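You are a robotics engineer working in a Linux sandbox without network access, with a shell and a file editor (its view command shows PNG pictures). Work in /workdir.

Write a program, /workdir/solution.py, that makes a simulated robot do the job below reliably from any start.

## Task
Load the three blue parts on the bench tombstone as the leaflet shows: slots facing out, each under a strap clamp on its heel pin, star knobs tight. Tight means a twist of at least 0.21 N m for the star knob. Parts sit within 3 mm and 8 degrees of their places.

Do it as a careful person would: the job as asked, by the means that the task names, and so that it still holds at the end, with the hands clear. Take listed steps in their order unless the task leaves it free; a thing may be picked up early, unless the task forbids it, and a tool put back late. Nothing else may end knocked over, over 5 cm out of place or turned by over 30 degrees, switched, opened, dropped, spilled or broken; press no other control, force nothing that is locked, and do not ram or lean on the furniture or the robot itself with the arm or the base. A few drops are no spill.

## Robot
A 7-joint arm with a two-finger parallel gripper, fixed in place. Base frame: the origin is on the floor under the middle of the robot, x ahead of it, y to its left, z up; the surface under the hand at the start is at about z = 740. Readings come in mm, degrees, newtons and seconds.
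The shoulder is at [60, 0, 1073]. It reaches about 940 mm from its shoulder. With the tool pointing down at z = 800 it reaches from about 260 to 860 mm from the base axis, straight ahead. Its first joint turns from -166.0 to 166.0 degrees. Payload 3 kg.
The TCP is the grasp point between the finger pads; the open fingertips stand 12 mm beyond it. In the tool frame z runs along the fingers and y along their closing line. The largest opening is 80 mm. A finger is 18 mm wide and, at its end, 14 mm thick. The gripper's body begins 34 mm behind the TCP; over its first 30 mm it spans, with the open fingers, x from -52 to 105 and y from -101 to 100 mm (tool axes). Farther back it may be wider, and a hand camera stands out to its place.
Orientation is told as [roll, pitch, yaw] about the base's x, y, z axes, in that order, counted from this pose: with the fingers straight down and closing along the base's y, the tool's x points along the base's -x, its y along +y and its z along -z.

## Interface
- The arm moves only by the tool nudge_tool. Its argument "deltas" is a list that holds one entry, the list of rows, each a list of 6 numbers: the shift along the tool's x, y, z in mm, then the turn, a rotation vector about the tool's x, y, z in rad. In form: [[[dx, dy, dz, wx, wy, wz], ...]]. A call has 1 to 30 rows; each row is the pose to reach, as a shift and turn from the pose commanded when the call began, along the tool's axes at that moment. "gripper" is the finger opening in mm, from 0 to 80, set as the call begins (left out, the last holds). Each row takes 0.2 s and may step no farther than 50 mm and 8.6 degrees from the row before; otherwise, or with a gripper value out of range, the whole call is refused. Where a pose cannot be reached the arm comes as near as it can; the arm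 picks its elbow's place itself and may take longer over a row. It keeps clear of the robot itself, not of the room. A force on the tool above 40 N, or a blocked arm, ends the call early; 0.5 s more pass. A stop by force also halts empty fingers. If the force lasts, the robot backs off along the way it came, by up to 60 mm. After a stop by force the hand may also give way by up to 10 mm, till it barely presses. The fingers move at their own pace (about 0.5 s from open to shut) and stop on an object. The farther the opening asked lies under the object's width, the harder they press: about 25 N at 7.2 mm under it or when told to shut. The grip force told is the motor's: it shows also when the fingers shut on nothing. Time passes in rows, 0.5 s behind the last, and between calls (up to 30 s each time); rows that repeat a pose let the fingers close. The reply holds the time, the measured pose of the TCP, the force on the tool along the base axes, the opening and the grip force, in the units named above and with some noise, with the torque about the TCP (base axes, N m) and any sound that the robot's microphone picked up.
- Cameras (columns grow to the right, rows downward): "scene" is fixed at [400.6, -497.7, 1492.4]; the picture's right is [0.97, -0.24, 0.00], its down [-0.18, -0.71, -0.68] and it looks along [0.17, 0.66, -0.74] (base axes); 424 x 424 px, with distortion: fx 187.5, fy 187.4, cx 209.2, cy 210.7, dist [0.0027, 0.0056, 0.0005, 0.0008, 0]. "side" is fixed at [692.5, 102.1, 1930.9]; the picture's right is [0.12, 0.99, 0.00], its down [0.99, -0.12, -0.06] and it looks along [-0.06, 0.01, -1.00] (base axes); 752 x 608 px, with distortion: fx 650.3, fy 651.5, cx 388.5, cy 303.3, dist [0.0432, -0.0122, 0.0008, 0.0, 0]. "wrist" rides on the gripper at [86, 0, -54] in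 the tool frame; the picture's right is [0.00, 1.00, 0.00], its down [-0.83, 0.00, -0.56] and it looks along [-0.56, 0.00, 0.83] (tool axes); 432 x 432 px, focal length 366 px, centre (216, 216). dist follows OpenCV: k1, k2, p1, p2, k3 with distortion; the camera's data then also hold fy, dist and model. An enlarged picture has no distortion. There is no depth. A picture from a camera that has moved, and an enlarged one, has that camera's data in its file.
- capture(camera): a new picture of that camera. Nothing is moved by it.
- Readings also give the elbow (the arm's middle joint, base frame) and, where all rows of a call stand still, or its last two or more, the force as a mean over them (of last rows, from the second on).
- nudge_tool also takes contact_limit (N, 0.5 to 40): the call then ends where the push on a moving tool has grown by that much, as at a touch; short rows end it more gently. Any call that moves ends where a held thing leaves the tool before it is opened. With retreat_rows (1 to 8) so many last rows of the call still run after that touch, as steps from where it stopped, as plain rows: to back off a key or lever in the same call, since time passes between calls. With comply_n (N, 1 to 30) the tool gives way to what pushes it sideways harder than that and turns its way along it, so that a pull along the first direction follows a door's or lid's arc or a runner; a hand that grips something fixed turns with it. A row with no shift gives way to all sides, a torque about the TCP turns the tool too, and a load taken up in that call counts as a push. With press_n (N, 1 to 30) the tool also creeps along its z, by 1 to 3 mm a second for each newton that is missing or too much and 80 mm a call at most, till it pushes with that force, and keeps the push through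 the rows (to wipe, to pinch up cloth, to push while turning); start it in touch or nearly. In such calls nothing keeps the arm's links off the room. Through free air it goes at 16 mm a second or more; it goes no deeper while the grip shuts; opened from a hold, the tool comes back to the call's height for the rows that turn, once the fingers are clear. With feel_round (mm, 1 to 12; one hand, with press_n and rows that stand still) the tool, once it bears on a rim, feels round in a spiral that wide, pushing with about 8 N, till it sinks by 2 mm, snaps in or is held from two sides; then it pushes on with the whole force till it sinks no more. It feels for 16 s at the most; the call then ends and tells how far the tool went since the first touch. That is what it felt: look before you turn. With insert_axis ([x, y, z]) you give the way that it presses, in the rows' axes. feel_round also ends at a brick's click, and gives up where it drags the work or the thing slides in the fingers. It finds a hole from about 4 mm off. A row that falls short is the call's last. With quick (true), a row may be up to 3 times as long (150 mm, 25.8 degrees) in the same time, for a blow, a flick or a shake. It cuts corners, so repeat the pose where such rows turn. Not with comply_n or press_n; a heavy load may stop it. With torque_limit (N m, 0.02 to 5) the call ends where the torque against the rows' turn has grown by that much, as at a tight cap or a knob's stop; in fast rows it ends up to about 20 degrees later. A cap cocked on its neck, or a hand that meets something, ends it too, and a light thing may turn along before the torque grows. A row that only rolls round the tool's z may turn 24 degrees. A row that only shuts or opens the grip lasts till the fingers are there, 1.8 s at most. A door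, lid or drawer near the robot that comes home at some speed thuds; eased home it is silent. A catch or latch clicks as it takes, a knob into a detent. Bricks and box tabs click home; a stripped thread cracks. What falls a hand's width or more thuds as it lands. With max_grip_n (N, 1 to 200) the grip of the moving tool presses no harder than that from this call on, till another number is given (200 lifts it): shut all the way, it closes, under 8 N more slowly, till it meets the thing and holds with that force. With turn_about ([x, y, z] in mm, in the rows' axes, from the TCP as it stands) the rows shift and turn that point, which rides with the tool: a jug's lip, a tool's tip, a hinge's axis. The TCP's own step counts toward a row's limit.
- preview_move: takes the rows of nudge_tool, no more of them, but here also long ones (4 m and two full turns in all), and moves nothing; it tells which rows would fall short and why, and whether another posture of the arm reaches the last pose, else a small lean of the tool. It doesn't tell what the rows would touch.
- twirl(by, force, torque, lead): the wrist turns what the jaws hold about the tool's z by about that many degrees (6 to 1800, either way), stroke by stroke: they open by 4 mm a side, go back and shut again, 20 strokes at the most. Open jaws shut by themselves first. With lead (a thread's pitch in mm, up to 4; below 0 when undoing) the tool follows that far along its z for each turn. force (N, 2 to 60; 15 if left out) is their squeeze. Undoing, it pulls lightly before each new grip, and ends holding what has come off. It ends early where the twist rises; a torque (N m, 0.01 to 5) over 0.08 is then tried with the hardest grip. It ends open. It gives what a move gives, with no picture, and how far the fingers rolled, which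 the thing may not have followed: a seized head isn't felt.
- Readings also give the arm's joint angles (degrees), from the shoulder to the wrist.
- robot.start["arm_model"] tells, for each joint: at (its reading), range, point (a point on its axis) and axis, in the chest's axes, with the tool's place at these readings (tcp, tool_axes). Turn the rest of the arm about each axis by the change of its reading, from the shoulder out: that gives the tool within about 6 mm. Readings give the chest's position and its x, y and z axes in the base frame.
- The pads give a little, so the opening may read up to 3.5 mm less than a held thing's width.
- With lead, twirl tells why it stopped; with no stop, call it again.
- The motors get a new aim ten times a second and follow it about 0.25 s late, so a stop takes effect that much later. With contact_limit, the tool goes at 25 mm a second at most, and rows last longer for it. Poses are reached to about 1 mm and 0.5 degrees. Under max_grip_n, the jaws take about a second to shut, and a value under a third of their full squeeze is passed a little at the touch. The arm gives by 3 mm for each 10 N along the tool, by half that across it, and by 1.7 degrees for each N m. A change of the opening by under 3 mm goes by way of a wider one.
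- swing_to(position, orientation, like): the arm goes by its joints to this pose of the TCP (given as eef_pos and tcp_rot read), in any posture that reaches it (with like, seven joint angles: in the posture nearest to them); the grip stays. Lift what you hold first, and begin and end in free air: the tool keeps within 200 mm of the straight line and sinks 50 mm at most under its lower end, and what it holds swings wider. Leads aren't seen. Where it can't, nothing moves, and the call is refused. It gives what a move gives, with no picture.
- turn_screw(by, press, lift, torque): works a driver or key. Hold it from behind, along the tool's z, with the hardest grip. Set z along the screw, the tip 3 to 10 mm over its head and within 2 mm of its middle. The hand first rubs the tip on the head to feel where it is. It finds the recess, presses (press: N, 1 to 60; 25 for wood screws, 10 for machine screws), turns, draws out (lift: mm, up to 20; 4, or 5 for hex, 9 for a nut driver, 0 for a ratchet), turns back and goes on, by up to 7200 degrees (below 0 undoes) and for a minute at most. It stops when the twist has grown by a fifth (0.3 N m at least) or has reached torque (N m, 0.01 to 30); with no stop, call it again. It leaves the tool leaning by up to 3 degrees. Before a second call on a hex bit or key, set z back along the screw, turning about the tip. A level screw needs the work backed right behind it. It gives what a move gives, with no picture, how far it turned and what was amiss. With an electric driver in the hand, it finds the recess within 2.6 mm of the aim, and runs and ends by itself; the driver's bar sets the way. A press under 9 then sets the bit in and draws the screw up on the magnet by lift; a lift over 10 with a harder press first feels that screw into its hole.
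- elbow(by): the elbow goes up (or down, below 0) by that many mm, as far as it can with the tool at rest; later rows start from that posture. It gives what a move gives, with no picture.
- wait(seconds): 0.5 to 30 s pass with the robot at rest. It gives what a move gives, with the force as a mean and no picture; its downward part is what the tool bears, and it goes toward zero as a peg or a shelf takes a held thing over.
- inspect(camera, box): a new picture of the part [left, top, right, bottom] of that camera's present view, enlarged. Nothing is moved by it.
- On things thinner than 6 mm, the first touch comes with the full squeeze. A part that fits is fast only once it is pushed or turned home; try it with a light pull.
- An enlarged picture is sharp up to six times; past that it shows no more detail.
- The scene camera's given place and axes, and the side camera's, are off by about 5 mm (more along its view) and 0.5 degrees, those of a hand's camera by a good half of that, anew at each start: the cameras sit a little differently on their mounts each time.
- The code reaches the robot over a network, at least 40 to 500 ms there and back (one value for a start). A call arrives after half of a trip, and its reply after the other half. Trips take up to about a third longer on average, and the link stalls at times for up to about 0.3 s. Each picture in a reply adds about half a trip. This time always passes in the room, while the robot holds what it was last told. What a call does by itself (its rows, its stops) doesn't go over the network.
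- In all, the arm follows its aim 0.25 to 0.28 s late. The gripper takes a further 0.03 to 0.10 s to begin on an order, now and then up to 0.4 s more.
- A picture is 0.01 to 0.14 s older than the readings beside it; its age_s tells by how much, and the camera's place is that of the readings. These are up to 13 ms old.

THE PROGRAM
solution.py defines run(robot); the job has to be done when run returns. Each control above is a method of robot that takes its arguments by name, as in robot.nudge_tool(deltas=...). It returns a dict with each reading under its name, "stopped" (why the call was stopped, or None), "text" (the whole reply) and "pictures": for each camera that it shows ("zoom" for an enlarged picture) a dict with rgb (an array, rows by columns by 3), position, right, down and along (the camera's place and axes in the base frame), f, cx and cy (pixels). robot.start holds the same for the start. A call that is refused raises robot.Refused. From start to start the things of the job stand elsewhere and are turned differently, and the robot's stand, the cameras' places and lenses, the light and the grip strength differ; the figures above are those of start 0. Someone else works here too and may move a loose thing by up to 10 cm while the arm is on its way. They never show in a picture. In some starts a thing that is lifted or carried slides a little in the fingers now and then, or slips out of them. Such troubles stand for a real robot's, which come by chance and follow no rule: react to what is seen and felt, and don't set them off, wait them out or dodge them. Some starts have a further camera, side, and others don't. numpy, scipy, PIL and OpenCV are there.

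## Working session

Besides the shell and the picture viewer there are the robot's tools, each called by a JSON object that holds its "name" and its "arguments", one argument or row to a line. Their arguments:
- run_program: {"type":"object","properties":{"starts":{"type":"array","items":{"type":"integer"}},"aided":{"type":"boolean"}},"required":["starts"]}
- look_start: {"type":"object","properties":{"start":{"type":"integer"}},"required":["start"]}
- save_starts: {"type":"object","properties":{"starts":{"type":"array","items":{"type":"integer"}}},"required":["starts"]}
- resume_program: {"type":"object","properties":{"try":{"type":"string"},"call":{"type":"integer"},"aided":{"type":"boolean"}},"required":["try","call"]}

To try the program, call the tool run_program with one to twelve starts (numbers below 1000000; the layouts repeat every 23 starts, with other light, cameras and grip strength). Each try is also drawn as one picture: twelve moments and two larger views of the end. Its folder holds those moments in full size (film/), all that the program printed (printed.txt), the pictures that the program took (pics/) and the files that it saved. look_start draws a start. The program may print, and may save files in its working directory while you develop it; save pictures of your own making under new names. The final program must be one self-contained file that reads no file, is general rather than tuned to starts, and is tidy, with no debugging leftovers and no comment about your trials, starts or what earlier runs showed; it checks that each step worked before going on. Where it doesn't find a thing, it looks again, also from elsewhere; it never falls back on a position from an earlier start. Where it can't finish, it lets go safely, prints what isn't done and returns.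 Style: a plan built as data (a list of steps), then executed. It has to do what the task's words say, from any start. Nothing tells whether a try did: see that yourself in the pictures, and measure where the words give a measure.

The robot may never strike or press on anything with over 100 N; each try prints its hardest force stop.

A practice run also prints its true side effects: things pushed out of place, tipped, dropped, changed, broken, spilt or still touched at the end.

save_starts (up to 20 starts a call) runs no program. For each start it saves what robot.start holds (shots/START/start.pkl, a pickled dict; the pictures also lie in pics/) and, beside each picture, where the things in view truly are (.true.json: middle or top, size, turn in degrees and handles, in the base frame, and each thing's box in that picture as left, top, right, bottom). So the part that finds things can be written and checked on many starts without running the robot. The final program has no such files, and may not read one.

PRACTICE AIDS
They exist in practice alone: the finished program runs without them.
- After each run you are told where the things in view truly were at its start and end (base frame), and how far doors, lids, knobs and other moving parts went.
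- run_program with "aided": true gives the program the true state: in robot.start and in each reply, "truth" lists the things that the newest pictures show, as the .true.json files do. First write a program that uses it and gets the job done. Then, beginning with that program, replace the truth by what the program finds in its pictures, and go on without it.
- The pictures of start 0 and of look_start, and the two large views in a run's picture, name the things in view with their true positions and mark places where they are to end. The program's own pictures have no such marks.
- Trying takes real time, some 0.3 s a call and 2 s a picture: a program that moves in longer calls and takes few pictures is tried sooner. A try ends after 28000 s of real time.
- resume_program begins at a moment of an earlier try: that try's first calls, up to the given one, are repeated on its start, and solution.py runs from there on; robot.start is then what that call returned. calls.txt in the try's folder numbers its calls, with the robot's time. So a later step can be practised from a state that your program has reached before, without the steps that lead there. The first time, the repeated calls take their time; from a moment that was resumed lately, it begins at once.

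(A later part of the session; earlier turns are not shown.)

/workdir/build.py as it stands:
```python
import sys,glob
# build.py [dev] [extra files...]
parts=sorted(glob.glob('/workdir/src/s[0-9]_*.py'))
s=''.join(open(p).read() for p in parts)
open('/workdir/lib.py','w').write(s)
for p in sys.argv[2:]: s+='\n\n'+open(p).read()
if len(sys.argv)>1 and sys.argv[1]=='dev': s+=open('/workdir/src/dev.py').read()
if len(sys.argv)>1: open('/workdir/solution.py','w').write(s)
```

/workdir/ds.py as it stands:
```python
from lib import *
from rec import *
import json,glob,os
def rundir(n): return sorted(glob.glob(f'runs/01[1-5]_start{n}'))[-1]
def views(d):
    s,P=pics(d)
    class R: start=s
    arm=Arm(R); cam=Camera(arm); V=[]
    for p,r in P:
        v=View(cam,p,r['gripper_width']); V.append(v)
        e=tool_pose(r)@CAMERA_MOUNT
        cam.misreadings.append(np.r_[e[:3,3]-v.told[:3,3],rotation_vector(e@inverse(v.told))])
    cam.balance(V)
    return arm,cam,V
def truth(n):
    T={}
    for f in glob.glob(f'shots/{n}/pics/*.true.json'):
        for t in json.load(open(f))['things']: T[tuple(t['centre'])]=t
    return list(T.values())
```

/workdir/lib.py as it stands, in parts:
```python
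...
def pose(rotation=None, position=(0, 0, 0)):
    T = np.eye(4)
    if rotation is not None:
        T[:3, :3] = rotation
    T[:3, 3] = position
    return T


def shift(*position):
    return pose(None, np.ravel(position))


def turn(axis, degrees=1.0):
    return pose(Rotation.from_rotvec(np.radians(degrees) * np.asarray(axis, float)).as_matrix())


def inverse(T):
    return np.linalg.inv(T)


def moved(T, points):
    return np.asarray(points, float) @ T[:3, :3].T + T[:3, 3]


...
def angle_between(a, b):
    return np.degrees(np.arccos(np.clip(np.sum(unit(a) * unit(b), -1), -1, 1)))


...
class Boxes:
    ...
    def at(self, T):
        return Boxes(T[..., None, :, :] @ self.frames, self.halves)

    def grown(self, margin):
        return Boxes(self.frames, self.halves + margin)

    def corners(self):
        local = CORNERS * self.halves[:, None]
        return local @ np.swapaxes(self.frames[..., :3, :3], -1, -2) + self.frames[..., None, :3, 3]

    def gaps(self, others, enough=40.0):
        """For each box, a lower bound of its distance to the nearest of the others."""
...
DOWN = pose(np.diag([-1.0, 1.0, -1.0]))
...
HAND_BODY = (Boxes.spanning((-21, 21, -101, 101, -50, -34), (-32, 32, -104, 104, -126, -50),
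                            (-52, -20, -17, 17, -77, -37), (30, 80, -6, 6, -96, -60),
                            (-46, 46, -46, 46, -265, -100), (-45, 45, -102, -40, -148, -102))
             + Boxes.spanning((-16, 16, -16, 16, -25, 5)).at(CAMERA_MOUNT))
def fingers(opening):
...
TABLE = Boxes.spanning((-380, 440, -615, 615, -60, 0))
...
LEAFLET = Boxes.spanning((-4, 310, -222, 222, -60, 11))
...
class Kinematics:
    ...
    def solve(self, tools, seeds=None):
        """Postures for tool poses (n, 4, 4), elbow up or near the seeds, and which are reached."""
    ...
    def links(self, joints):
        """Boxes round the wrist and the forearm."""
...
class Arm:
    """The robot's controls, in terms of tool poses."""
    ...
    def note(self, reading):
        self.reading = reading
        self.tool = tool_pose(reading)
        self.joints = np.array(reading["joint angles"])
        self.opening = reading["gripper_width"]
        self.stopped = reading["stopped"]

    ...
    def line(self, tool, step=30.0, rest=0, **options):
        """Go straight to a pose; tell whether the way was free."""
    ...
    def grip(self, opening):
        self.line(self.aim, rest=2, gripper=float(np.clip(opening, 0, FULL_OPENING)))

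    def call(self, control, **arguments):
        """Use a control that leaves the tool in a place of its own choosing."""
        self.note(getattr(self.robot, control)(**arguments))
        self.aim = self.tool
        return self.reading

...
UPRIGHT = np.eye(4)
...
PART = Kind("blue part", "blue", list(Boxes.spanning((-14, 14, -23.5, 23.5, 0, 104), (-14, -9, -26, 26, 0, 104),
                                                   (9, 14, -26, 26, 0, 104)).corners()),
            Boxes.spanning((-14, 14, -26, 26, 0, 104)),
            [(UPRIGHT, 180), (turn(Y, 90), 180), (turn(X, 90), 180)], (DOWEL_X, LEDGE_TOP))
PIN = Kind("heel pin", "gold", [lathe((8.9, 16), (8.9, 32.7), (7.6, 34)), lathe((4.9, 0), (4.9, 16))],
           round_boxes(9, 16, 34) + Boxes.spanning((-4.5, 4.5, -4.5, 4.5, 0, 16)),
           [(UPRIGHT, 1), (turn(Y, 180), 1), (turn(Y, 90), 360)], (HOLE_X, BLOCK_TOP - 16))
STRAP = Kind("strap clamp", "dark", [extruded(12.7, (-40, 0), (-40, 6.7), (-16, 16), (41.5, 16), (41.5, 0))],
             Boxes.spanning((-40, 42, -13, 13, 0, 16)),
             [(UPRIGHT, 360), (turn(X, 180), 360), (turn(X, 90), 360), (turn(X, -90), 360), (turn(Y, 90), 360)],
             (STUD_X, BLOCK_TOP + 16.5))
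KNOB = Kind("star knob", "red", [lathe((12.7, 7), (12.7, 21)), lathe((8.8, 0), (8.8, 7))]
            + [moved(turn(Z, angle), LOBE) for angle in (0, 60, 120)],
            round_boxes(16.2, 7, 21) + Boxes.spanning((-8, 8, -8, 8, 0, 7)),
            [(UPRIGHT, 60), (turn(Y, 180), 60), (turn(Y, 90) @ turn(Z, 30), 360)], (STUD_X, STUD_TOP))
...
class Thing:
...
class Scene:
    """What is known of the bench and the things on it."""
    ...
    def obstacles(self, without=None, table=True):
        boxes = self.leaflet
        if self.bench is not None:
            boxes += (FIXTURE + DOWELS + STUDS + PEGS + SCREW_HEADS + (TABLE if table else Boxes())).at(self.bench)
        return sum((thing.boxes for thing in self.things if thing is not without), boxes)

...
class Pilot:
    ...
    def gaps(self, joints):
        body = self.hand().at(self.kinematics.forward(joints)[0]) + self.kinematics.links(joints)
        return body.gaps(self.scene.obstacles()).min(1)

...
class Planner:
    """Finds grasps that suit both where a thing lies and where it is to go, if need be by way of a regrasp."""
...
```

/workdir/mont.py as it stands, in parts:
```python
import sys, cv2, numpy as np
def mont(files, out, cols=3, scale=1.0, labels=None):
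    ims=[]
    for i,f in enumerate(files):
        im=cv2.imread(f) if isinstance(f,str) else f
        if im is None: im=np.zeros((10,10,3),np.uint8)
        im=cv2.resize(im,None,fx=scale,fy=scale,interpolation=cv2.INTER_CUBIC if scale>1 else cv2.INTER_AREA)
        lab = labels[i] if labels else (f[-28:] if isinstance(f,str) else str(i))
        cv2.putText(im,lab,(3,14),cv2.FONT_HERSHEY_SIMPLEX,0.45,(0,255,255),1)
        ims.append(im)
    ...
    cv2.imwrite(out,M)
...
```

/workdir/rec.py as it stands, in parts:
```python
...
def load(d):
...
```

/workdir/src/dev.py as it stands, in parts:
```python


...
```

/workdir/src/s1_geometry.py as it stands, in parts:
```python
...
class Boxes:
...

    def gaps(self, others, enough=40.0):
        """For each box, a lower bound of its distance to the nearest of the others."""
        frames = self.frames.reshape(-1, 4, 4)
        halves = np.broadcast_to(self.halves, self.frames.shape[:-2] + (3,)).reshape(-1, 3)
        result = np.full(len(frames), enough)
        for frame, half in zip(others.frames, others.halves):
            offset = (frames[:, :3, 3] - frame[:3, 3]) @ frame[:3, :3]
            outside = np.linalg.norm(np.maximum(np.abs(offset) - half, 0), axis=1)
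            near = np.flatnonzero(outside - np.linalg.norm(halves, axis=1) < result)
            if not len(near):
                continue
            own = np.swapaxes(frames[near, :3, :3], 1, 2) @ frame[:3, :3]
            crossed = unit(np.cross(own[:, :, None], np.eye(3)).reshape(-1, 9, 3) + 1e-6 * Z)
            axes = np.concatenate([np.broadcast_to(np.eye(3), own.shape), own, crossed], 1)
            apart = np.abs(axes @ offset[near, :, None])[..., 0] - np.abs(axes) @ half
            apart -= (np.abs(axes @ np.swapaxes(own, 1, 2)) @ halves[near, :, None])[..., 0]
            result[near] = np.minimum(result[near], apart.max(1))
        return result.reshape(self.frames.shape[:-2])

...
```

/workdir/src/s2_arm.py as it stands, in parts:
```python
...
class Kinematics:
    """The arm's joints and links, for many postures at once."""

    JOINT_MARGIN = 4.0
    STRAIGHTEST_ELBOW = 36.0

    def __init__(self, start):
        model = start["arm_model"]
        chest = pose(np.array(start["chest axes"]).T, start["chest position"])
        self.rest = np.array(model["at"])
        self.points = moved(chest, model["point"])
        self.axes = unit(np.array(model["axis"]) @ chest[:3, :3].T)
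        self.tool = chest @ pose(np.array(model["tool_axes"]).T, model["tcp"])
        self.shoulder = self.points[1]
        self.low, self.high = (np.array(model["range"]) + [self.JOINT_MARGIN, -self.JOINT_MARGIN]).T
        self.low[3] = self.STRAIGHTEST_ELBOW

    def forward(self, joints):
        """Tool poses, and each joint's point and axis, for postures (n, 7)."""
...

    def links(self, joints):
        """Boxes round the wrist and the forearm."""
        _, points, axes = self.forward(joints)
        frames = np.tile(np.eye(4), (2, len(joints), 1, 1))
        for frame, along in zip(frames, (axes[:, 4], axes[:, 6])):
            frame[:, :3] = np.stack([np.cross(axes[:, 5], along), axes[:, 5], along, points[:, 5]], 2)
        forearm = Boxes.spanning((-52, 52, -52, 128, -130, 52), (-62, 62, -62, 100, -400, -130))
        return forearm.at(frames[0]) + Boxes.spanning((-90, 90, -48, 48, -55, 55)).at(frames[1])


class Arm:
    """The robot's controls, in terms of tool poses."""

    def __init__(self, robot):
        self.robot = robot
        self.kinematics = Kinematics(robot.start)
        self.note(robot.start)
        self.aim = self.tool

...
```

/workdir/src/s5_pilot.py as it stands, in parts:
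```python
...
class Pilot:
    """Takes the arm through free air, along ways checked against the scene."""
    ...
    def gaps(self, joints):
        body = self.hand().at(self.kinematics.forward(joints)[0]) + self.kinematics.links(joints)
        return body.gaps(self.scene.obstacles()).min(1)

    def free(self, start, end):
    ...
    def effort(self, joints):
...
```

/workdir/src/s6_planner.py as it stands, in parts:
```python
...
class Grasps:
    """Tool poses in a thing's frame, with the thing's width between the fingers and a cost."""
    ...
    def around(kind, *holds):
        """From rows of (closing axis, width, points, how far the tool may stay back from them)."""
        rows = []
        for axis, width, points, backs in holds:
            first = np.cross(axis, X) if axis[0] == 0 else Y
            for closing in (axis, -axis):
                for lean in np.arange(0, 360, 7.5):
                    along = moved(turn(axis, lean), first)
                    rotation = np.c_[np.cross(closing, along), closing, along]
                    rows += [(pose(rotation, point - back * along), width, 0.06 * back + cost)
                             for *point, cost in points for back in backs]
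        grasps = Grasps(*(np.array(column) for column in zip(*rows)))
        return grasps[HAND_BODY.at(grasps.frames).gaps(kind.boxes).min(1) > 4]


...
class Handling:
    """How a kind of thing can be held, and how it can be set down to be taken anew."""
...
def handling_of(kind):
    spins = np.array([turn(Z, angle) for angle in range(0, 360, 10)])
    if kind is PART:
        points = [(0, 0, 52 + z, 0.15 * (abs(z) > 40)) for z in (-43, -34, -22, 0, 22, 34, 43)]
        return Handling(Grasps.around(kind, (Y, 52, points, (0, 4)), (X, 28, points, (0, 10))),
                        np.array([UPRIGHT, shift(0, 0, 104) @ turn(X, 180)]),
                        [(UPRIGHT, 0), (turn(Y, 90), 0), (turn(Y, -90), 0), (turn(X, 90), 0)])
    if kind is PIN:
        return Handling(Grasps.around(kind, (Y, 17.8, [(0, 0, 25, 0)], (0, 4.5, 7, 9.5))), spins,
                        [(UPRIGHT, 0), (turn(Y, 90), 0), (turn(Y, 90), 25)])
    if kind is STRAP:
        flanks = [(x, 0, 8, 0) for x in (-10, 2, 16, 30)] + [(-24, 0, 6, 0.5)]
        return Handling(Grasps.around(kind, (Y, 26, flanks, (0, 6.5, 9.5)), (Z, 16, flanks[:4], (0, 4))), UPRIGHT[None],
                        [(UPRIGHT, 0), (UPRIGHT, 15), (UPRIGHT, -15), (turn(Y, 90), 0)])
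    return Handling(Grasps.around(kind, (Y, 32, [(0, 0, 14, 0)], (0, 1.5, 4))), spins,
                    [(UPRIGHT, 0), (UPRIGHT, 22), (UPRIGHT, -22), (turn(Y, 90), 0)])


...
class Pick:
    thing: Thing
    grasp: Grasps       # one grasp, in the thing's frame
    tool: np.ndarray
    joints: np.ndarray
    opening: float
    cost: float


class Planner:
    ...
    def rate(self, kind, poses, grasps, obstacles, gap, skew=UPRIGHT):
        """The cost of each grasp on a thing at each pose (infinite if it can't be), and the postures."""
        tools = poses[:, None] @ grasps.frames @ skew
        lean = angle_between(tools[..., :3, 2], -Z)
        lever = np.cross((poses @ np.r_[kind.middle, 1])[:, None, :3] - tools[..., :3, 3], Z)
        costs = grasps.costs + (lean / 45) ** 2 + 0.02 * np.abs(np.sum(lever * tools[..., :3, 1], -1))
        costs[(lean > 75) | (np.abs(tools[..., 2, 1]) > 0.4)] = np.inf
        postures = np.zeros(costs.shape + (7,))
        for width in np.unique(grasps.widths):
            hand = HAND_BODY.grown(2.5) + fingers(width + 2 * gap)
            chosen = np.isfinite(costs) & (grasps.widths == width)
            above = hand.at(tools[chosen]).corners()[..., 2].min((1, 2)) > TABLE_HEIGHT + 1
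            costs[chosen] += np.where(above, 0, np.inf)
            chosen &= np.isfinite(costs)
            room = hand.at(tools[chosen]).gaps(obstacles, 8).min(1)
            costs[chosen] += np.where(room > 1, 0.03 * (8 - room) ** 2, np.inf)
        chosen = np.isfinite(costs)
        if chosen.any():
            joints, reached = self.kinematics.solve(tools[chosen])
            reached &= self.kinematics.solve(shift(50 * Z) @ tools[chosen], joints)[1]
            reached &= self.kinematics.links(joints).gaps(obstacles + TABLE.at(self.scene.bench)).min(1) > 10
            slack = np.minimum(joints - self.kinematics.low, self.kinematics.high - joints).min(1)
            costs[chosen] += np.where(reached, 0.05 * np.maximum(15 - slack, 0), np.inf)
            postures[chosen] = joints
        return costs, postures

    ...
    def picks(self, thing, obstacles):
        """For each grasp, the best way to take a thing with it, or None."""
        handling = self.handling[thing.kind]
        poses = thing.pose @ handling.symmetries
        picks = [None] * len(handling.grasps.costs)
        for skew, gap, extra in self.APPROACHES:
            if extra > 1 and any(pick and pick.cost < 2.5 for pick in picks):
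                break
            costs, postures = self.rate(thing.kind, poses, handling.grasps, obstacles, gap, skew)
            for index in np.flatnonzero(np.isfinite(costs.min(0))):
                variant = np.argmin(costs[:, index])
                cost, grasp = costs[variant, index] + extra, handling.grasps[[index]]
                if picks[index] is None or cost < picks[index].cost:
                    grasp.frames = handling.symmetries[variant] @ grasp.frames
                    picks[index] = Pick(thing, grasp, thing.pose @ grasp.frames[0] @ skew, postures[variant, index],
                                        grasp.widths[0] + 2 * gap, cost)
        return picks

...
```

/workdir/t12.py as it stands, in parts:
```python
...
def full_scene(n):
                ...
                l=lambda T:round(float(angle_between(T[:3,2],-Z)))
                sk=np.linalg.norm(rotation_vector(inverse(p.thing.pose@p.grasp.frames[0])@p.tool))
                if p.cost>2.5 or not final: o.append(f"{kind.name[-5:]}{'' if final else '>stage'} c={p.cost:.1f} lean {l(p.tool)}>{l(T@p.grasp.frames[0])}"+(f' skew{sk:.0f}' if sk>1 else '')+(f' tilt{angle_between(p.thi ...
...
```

```bash
cd /workdir && python3 - <<'EOF'
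s=open('/workdir/src/s6_planner.py').read()
s=s.replace('''            first = np.cross(axis, X) if axis[0] == 0 else Y
''','''            first = Z if axis[2] == 0 and axis[1] else Y if axis[2] == 0 else X
''').replace("first = Z if axis[2] == 0 and axis[1] else Y if axis[2] == 0 else X","first = X if axis[2] else Z")
s=s.replace('''    spins = np.array([turn(Z, angle) for angle in range(0, 360, 10)])
    if kind is PART:''','''    if kind is PART:''')
s=s.replace('''(0, 4.5, 7, 9.5))), spins,
''','''(0, 4.5, 7, 9.5))),
                        np.array([turn(Z, angle) for angle in range(0, 360, 10)]),
''')
s=s.replace('''    return Handling(Grasps.around(kind, (Y, 32, [(0, 0, 14, 0)], (0, 1.5, 4))), spins,
''','''    across = [(moved(turn(Z, angle), Y), 32, [(0, 0, 14, 0)], (0, 1.5, 4)) for angle in (0, 15, 30, 45)]
    return Handling(Grasps.around(kind, *across), np.array([turn(Z, angle) for angle in range(0, 360, 60)]),
''')
s=s.replace('''                    grasp.frames = handling.symmetries[variant] @ grasp.frames
                    picks[index] = Pick(thing, grasp, thing.pose @ grasp.frames[0] @ skew, postures[variant, index],
                                        grasp.widths[0] + 2 * gap, cost)''','''                    picks[index] = Pick(thing, poses[variant], grasp, poses[variant] @ grasp.frames[0] @ skew,
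                                        postures[variant, index], grasp.widths[0] + 2 * gap, cost)''')
s=s.replace('''    grasp: Grasps       # one grasp, in the thing's frame
''','''    pose: np.ndarray    # the thing's pose, or a twin of it by symmetry
    grasp: Grasps       # one grasp, in that pose's frame
''')
open('/workdir/src/s6_planner.py','w').write(s)
EOF
sed -i 's/inverse(p.thing.pose@p.grasp/inverse(p.pose@p.grasp/' t12.py; python3 build.py; export OMP_NUM_THREADS=1 OPENBLAS_NUM_THREADS=1; (python3 t12.py $(seq 0 11) > v/o1.txt 2>&1 &  python3 t12.py $(seq 12 22) > v/o2.txt 2>&1; wait); cat v/o1.txt v/o2.txt
```

```text
0 21s  knob>stage c=3.7 lean 15>15 tilt0>0
1 21s !! part [179. 235.  52.] r=889 | !! knob [116. -14.  10.] r=762
2 13s  part c=3.7 lean 0>0 tilt0>180 |  part>stage c=3.8 lean 0>0 tilt0>0 | !! knob [131. -23.  10.] r=695
3 20s  part>stage c=7.1 lean 37>52 tilt90>0 |  knob>stage c=3.4 lean 7>7 tilt0>0
4 18s  part>stage c=4.2 lean 23>23 tilt0>0 |  part>stage c=8.7 lean 30>60 tilt90>0 | clamp c=8.8 lean 0>0 skew30 tilt0>0 |  knob>stage c=4.0 lean 7>7 tilt0>0 | !! knob [ 145. -109.   10.] r=735
5 18s !!clamp [ 140. -135.    8.] r=734 |  knob>stage c=3.7 lean 15>15 tilt0>0
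6 21s  part>stage c=3.8 lean 0>0 tilt0>0 |  part>stage c=7.1 lean 30>60 tilt90>0 |  part>stage c=7.3 lean 30>60 tilt90>0
7 21s !!l pin [ 159. -196.   16.] r=786 | !!clamp [ 140. -425.    7.] r=866 |  knob>stage c=4.0 lean 22>22 tilt0>0
8 20s !!l pin [155. 109.  16.] r=812 | !!l pin [141.  58.  16.] r=782 | !! knob [156. -52.   9.] r=772
9 16s  knob>stage c=3.2 lean 7>7 tilt0>0 | !! knob [ 130. -107.   10.] r=677
10 22s  part>stage c=4.6 lean 0>0 tilt0>0 |  part>stage c=11.7 lean 39>52 skew10 tilt90>0 | !!clamp [-106.  -18.    8.] r=493 |  knob>stage c=3.2 lean 7>7 tilt0>0 |  knob>stage c=3.8 lean 15>15 tilt0>0 | !! knob [164. -33.  10.] r=758
11 12s  part>stage c=7.4 lean 30>60 tilt90>0 | !! knob [  11. -192.   10.] r=598
12 34s l pin>stage c=23.9 lean 0>0 tilt90>90 | l pin>stage c=23.9 lean 0>0 tilt90>90 | l pin>stage c=23.9 lean 0>0 tilt90>90 | l pin>stage c=23.9 lean 0>0 tilt90>90 | !!clamp [138. -89.   7.] r=749 |  knob>stage c=3.2 lean 7>7 tilt0>0 |  knob>stage c=4.4 lean 22>22 tilt0>0
13 12s  part>stage c=7.4 lean 15>75 tilt90>0 | l pin c=5.2 lean 22>68 tilt90>0
14 12s  part>stage c=7.1 lean 37>52 tilt90>0 | !! knob [ 169. -168.   10.] r=717
15 9s l pin c=2.6 lean 15>15 tilt0>0
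16 14s 
17 10s  part>stage c=7.2 lean 22>68 tilt90>0 | !! knob [190. -23.  10.] r=783
18 15s 
19 13s clamp c=4.5 lean 15>15 tilt0>0 | !! knob [145.  50.   9.] r=752
20 22s clamp c=4.0 lean 7>7 tilt0>0 | !!clamp [ 152. -113.    8.] r=742 |  knob>stage c=3.5 lean 7>7 tilt0>0
21 19s  part>stage c=3.9 lean 8>7 tilt0>0 |  part>stage c=7.2 lean 30>60 tilt90>0 |  part>stage c=23.9 lean 15>7 tilt111>90 |  part>stage c=6.6 lean 30>60 tilt90>0
22 23s  part>stage c=7.1 lean 30>60 tilt90>0 |  part>stage c=7.2 lean 22>68 tilt90>0 | l pin c=5.1 lean 22>68 tilt90>0 |  knob>stage c=4.4 lean 30>30 tilt0>0
```

```bash
cd /workdir
cat > t14.py <<'EOF'
from t12 import *
C=[(1,(179,235)),(1,(116,-14)),(2,(131,-23)),(4,(145,-109)),(5,(140,-135)),(7,(159,-196)),(7,(140,-425)),(8,(155,109)),(8,(141,58)),(8,(156,-52)),(9,(130,-107)),(10,(-106,-18)),(10,(164,-33)),(11,(11,-192)),(12,(138,-89)),(14,(169,-168)),(17,(190,-23)),(19,(145,50)),(20,(152,-113))]
if __name__=='__main__':
  P=None
  for n,xy in C:
    arm,S=full_scene(n); K=arm.kinematics
    P=P or Planner(K,S)
    th=min(S.things,key=lambda t:np.linalg.norm(moved(inverse(S.bench),t.middle)[:2]-xy)); S.things=[th]
    H=P.handling[th.kind]; ob=S.obstacles(th,False); out=[]
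    for name,sk in (('straight',[UPRIGHT]),('skew',[turn(a,d) for a in (X,Z) for d in(-20,-10,10,20)])):
        tools=np.concatenate([((th.pose@H.symmetries)[:,None]@H.grasps.frames@s).reshape(-1,4,4) for s in sk]); w=np.tile(H.grasps.widths,len(H.symmetries)*len(sk))
        m=(angle_between(tools[:,:3,2],-Z)<60)&(np.abs(tools[:,2,1])<.4); tools,w=tools[m],w[m]; room=np.zeros(len(w))
        for ww in set(w):
            hand=(HAND_BODY.grown(2.5)+fingers(ww+5)).at(tools[w==ww]); room[w==ww]=np.where(hand.corners()[...,2].min((1,2))>741,hand.gaps(ob).min(1),-99)
        tools=tools[room>1]; s=f'{name}: hand {len(tools)} (best {room.max():.0f})'
        if len(tools):
            q,ok=K.solve(tools); s+=f' ik {ok.sum()}'
            if ok.any(): g=K.links(q[ok]).gaps(ob); i=g.min(1).argmax(); s+=f' links {g[i].round()} lean {angle_between(tools[ok][i,:3,2],-Z):.0f}'
        out.append(s)
    print(n,th.kind.name[-5:],xy,' | '.join(out))
EOF
python3 t14.py; python3 -c "
import pickle; print(pickle.load(open('shots/0/start.pkl','rb'))['arm_model'])"
```

```text
1  part (179, 235) straight: hand 607 (best 40) ik 66 links [19. 40.  9.] lean 30 | skew: hand 4456 (best 40) ik 408 links [19. 40.  9.] lean 30
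1  knob (116, -14) straight: hand 0 (best -6) | skew: hand 0 (best -4)
2  knob (131, -23) straight: hand 38 (best 14) ik 30 links [31. 40. 31.] lean 23 | skew: hand 94 (best 16) ik 94 links [30. 40. 17.] lean 15
4  knob (145, -109) straight: hand 4 (best 2) ik 4 links [  1.  40. -16.] lean 0 | skew: hand 2 (best 2) ik 2 links [18. 40. -1.] lean 7
5 clamp (140, -135) straight: hand 0 (best -4) | skew: hand 0 (best -4)
7 l pin (159, -196) straight: hand 146 (best 25) ik 98 links [20. 40.  5.] lean 0 | skew: hand 566 (best 25) ik 398 links [40. 40. 16.] lean 12
7 clamp (140, -425) straight: hand 68 (best 40) ik 0 | skew: hand 145 (best 40) ik 0
8 l pin (155, 109) straight: hand 572 (best 38) ik 48 links [ -5.  40. -16.] lean 7 | skew: hand 4518 (best 40) ik 398 links [ 8. 40. -6.] lean 10
8 l pin (141, 58) straight: hand 234 (best 21) ik 48 links [ 4. 40. -0.] lean 0 | skew: hand 1728 (best 20) ik 386 links [26. 40.  8.] lean 7
8  knob (156, -52) straight: hand 44 (best 15) ik 30 links [  1.  40. -17.] lean 0 | skew: hand 124 (best 10) ik 122 links [22. 40. -2.] lean 8
9  knob (130, -107) straight: hand 2 (best 1) ik 2 links [-11.  40. -17.] lean 0 | skew: hand 0 (best -1)
10 clamp (-106, -18) straight: hand 0 (best -10) | skew: hand 0 (best -9)
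10  knob (164, -33) straight: hand 140 (best 31) ik 86 links [29. 40.  6.] lean 15 | skew: hand 292 (best 19) ik 262 links [29. 40.  6.] lean 15
11  knob (11, -192) straight: hand 20 (best 3) ik 20 links [27. 40. 40.] lean 23 | skew: hand 40 (best 6) ik 40 links [ 4. 40. 30.] lean 7
12 clamp (138, -89) straight: hand 0 (best -18) | skew: hand 0 (best -11)
14  knob (169, -168) straight: hand 40 (best 19) ik 40 links [40. 40.  6.] lean 8 | skew: hand 114 (best 17) ik 114 links [40. 40.  6.] lean 8
17  knob (190, -23) straight: hand 88 (best 14) ik 64 links [25. 40. -7.] lean 0 | skew: hand 262 (best 17) ik 190 links [25. 40. -7.] lean 0
19  knob (145, 50) straight: hand 50 (best 15) ik 30 links [14. 40.  2.] lean 7 | skew: hand 122 (best 21) ik 114 links [14. 40.  2.] lean 7
20 clamp (152, -113) straight: hand 11 (best 6) ik 7 links [13. 40. -2.] lean 8 | skew: hand 23 (best 8) ik 22 links [33. 40.  4.] lean 8
{'at': [51.51, -11.43, 0.9, 123.09, 0.19, 68.34, 52.33], 'range': [[-164.0, 164.0], [-99.0, 99.0], [-164.0, 164.0], [6.0, 174.0], [-164.0, 164.0], [-33.0, 179.0], [-209.0, 119.0]], 'point': [[60.0, 0.0, 0.0], [60.0, 0.0, 0.0], [21.0, -49.0, 309.7], [70.3, 15.1, 326.1], [306.8, 321.8, 261.0], [306.8, 321.8, 261.0], [360.6, 391.5, 154.0]], 'axis': [[0.0, 0.0, 1.0], [-0.7827, 0.6224, 0.0], [-0.1234, -0.1552, 0.9802], [-0.7922, 0.6102, -0.0031], [0.568, 0.7356, -0.3691], [-0.7915, 0.6112, 0.0], [0.0001, 0.0, -1.0]], 'slides': [False, False, False, False, False, False, False], 'tcp': [360.6, 391.5, 54.0], 'tool_axes': [[-1.0, 0.0001, -0.0001], [0.0001, 1.0, 0.0], [0.0001, 0.0, -1.0]]}
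```

```bash
cd /workdir && python3 - <<'EOF'
s=open('src/s2_arm.py').read()
old=s[s.index("    def links(self"):s.index("class Arm:")]
new='''    def link_gaps(self, joints, obstacles):
        """How far the wrist and the forearm, taken as rows of balls, stay from the obstacles."""
        _, points, axes = self.forward(joints)
        aside, back, radius = self.WRIST_BALLS.T
        centres = points[:, 5, None] + aside[:, None] * axes[:, 5, None] - back[:, None] * axes[:, 4, None]
        bridge = (points[:, 5] + points[:, 6] - axes[:, 6] * np.sum((points[:, 6] - points[:, 5]) * axes[:, 6], 1)[:, None]) / 2
        return np.minimum((obstacles.distances(centres) - radius).min(1), obstacles.distances(bridge) - 48)


'''
s=s.replace(old,new).replace('''    STRAIGHTEST_ELBOW = 36.0
''','''    STRAIGHTEST_ELBOW = 36.0
    # Along the sixth axis, back along the fifth, radius.
    WRIST_BALLS = np.array([(-5, 0, 50), (25, 0, 51), (55, 0, 51), (82, 0, 50), (85, 50, 42), (85, 100, 38), (75, 150, 38),
                            (40, 200, 55), (0, 240, 62), (0, 300, 62), (0, 360, 62)], float)
''')
open('src/s2_arm.py','w').write(s)
s=open('src/s1_geometry.py').read()
s=s.replace('''    def gaps(self, others''','''    def distances(self, points):
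        """From each point to the nearest box."""
        result = np.full(points.shape[:-1], np.inf)
        for frame, half in zip(self.frames, self.halves):
            outside = np.maximum(np.abs((points - frame[:3, 3]) @ frame[:3, :3]) - half, 0)
            result = np.minimum(result, np.linalg.norm(outside, axis=-1))
        return result

    def gaps(self, others''')
open('src/s1_geometry.py','w').write(s)
EOF
python3 build.py; cat > t15.py <<'EOF'
from ds import *
from mont import mont
ims=[]
for n,cam in ((2,'scene'),(15,'scene'),(2,'side'),(15,'side'),(12,'scene'),(17,'side')):
    s=pickle.load(open(f'shots/{n}/start.pkl','rb')); K=Kinematics(s); p=s['pictures'][cam]
    _,pt,ax=K.forward(np.array([s['joint angles']])); a,b,r=K.WRIST_BALLS.T
    C=pt[0,5]+a[:,None]*ax[0,5]-b[:,None]*ax[0,4]
    Rm=np.c_[p['right'],p['down'],p['along']]; L=(C-p['position'])@Rm; px=L[:,:2]/L[:,2:]*p['f']+[p['cx'],p['cy']]
    c=px[0]; h=190*p['f']/L[0,2]; k=250/h
    im=cv2.warpAffine(p['rgb'],np.array([[k,0,250-k*c[0]],[0,k,250-k*c[1]]]),(500,500),flags=cv2.INTER_CUBIC)[...,::-1].copy()
    for q,rr,l in zip(px,r,L): cv2.circle(im,tuple(((q-c)*k+250).astype(int)),int(rr*p['f']/l[2]*k),(0,255,0),1)
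    ims.append(im)
mont(ims,'v/a.png',3,1)
EOF
python3 t15.py
```

```text
Traceback (most recent call last):
  File "/workdir/t15.py", line 11, in <module>
    for q,rr,l in zip(px,r,L): cv2.circle(im,tuple(((q-c)*k+250).astype(int)),int(rr*p['f']/l[2]*k),(0,255,0),1)
                               ~~~~~~~~~~^^^^^^^^^^^^^^^^^^^^^^^^^^^^^^^^^^^^^^^^^^^^^^^^^^^^^^^^^^^^^^^^^^^^^^^
cv2.error: OpenCV(4.12.0) /io/opencv/modules/imgproc/src/drawing.cpp:1912: error: (-215:Assertion failed) radius >= 0 && thickness <= MAX_THICKNESS && 0 <= shift && shift <= XY_SHIFT in function 'circle'
```

View /workdir/v/a.png

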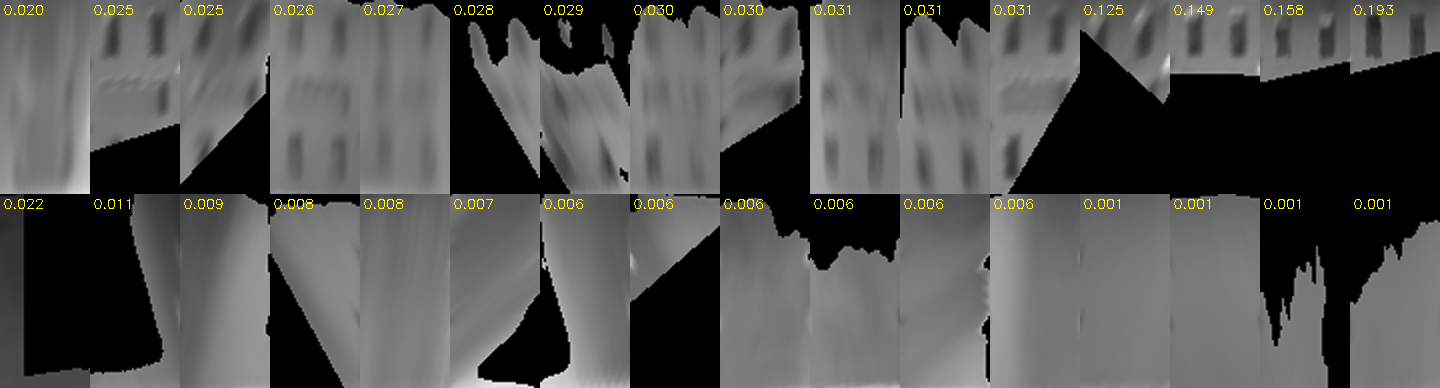

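```bash
cd /workdir && python3 - <<'EOF'
s=open('src/s5_pilot.py').read()
s=s.replace('''        body = self.hand().at(self.kinematics.forward(joints)[0]) + self.kinematics.links(joints)
        return body.gaps(self.scene.obstacles()).min(1)
''','''        obstacles = self.scene.obstacles()
        hand = self.hand().at(self.kinematics.forward(joints)[0])
        return np.minimum(hand.gaps(obstacles).min(1), self.kinematics.link_gaps(joints, obstacles))
''')
open('src/s5_pilot.py','w').write(s)
s=open('src/s6_planner.py').read()
s=s.replace('''            reached &= self.kinematics.links(joints).gaps(obstacles + TABLE.at(self.scene.bench)).min(1) > 10
''','''            room = self.kinematics.link_gaps(joints, obstacles + TABLE.at(self.scene.bench))
''').replace("np.where(reached, 0.05 * np.maximum(15 - slack, 0), np.inf)","np.where(reached & (room > 4), 0.05 * np.maximum(15 - slack, 0) + 0.1 * np.maximum(20 - room, 0), np.inf)")
open('src/s6_planner.py','w').write(s)
EOF
cat > p_probe.py <<'EOF'
def run(robot):
    arm=Arm(robot); S=Scene(); S.bench=shift(650,110,740); S.leaflet=LEAFLET.at(S.bench@shift(257,-186,0)@turn(Z,-4)@turn(Y,-60))
    for k,c,yaw in ((PART,(780,286,792),-13),(PART,(611,483,792),4),(PART,(658,397,804),176),(STRAP,(505,1,748),97),(STRAP,(404,-79,748),-20),(KNOB,(448,-176,750.5),0),(PIN,(541,-400,757),0)):
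        S.things.append(Thing(k,shift(c)@turn(Z,yaw)@shift(-k.middle)))
    P=Pilot(arm,S); K=arm.kinematics
    def go(T):
        q,ok=K.solve(T[None]); assert ok[0]; P.go(T,q[0])
    go(shift(650,-20,1050)@DOWN)
    for cam in('side','scene'):
        p=robot.start['pictures'][cam]; L=(np.array([560,-20,1250.])-p['position'])@np.c_[p['right'],p['down'],p['along']]
        c=L[:2]/L[2]*p['f']+[p['cx'],p['cy']]; h=200*p['f']/L[2]; n=p['rgb'].shape
        robot.inspect(camera=cam,box=[int(max(c[0]-h,0)),int(max(c[1]-h,0)),int(min(c[0]+h,n[1])),int(min(c[1]+h,n[0]))])
    arm.grip(0)
    for axis,yaw,angs in ((Y,0,(0,)),(Y,0,(-25,-32,-45,-60)),(Y,0,(45,52,62,75)),(X,0,(25,35,-35))):
        for a in angs:
            R=turn(axis,a)@DOWN
            best=None
            for yaw in range(0,360,15):
                T=shift(410,290,0)@turn(Z,yaw)@R; low=P.hand().at(T).corners()[...,2].min(1); T=shift(0,0,740-low.min())@T
                q,ok=K.solve(np.array([T,shift(0,0,25)@T]))
                if ok.all():
                    g=min(K.link_gaps(q,S.obstacles()).min(),P.hand().at(T).gaps(S.obstacles(table=False)).min())
                    if g>10 and (best is None or P.effort(q[1])<best[0]): best=(P.effort(q[1]),T,q[1],low.argmin())
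            if best is None: print('none',a); continue
            _,T,q,i=best; P.go(shift(0,0,25)@T,q); arm.line(shift(0,0,4)@T)
            r=robot.nudge_tool(deltas=[[list((T[:3,:3].T@[0,0,-0.7*k]))+[0,0,0] for k in range(1,31)]],contact_limit=2); arm.note(r); arm.aim=arm.tool
            print(axis,a,'box',i,'model h %.1f real h %.1f'%(T[2,3]-740,arm.tool[2,3]-740),bool(arm.stopped))
            arm.line(shift(0,0,25)@arm.tool)
    for th,op,force in ((S.things[3],24,8),(S.things[4],24,16)):
        arm.grip(op)
        T=th.pose@shift(13,0,28)@turn(Z,90)@DOWN; go(shift(0,0,40)@T); arm.line(shift(0,0,4)@T); arm.line(shift(0,0,-4)@T,step=1,contact_limit=3)
        print('touch',arm.tool[2,3]-740)
        d=arm.tool[:3,:3].T@np.array([-40.,0,0])
        rows=[list(d*k/20)+[0,0,0.5*k/20] for k in range(1,21)]
        r=arm.call('nudge_tool',deltas=[[[0]*6]*5+rows],press_n=force); print(r['text'][:420]); arm.line(shift(0,0,40)@arm.tool)
EOF
python3 build.py dev p_probe.py
```

```text
(no output)
```

{"name": "run_program", "arguments": {
  "starts": [0]
}}

```text
start 0: the program crashed; ended at 47 s after 28 calls; force stops 0; side effects: none; picture: runs/016_start0/film.png
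truly, at the start (base frame, mm): blue part middle [780.0, 286.0, 792.0], turned -103.0 degrees; heel pin middle [759.0, -91.0, 757.0], turned -56.0 degrees; strap clamp middle [505.0, 1.0, 748.0], turned 7.0 degrees; blue part middle [611.0, 483.0, 792.0], turned -86.0 degrees; heel pin middle [541.0, -400.0, 757.0], turned 15.0 degrees; strap clamp middle [404.0, -79.0, 748.0], turned -110.0 degrees; blue part middle [658.0, 397.0, 804.0], turned 86.0 degrees; heel pin middle [724.0, -172.0, 757.0], turned 29.0 degrees; strap clamp middle [755.0, -279.0, 748.0], turned 22.0 degrees; star knob middle [820.0, -163.0, 750.0], turned -80.0 degrees; star knob middle [831.0, -280.0, 750.0], turned -17.0 degrees; star knob middle [448.0, -176.0, 750.0], turned -90.0 degrees
truly, at the end (base frame, mm): blue part middle [780.0, 286.0, 792.0], turned -103.0 degrees; heel pin middle [759.0, -91.0, 757.0], turned -56.0 degrees; strap clamp middle [505.0, 1.0, 748.0], turned 7.0 degrees; blue part middle [611.0, 483.0, 792.0], turned -86.0 degrees; heel pin middle [541.0, -400.0, 757.0], turned 15.0 degrees; strap clamp middle [404.0, -79.0, 748.0], turned -110.0 degrees; blue part middle [658.0, 397.0, 804.0], turned 86.0 degrees; heel pin middle [724.0, -172.0, 757.0], turned 29.0 degrees; strap clamp middle [755.0, -279.0, 748.0], turned 22.0 degrees; star knob middle [820.0, -163.0, 750.0], turned -80.0 degrees; star knob middle [831.0, -280.0, 750.0], turned -17.0 degrees; star knob middle [448.0, -176.0, 750.0], turned -90.0 degrees
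[0. 1. 0.] 0 box 7 model h 12.0 real h 12.4 True
[0. 1. 0.] -25 box 7 model h 14.9 real h 14.8 True
[0. 1. 0.] -32 box 6 model h 16.4 real h 15.0 True
[0. 1. 0.] -45 box 6 model h 39.3 real h 32.4 True
[0. 1. 0.] -60 box 6 model h 65.3 real h 59.4 True
Traceback (most recent call last):
  File "solution.py", line 1275, in run
    _run(_Recorder(robot))
    ~~~~^^^^^^^^^^^^^^^^^^
  File "solution.py", line 1245, in run
    _,T,q,i=best; P.go(shift(0,0,25)@T,q); arm.line(shift(0,0,4)@T)
                  ~~~~^^^^^^^^^^^^^^^^^^^
  File "solution.py", line 1005, in go
    self.arm.swing(self.kinematics.forward(posture[None])[0][0], posture)
    ~~~~~~~~~~~~~~^^^^^^^^^^^^^^^^^^^^^^^^^^^^^^^^^^^^^^^^^^^^^^^^^^^^^^^
  File "solution.py", line 318, in swing
    raise Trouble(f"the arm finds no way ({refusal})") from None
<run_path>.Trouble: the arm finds no way (it found no way there; nothing moved)
```

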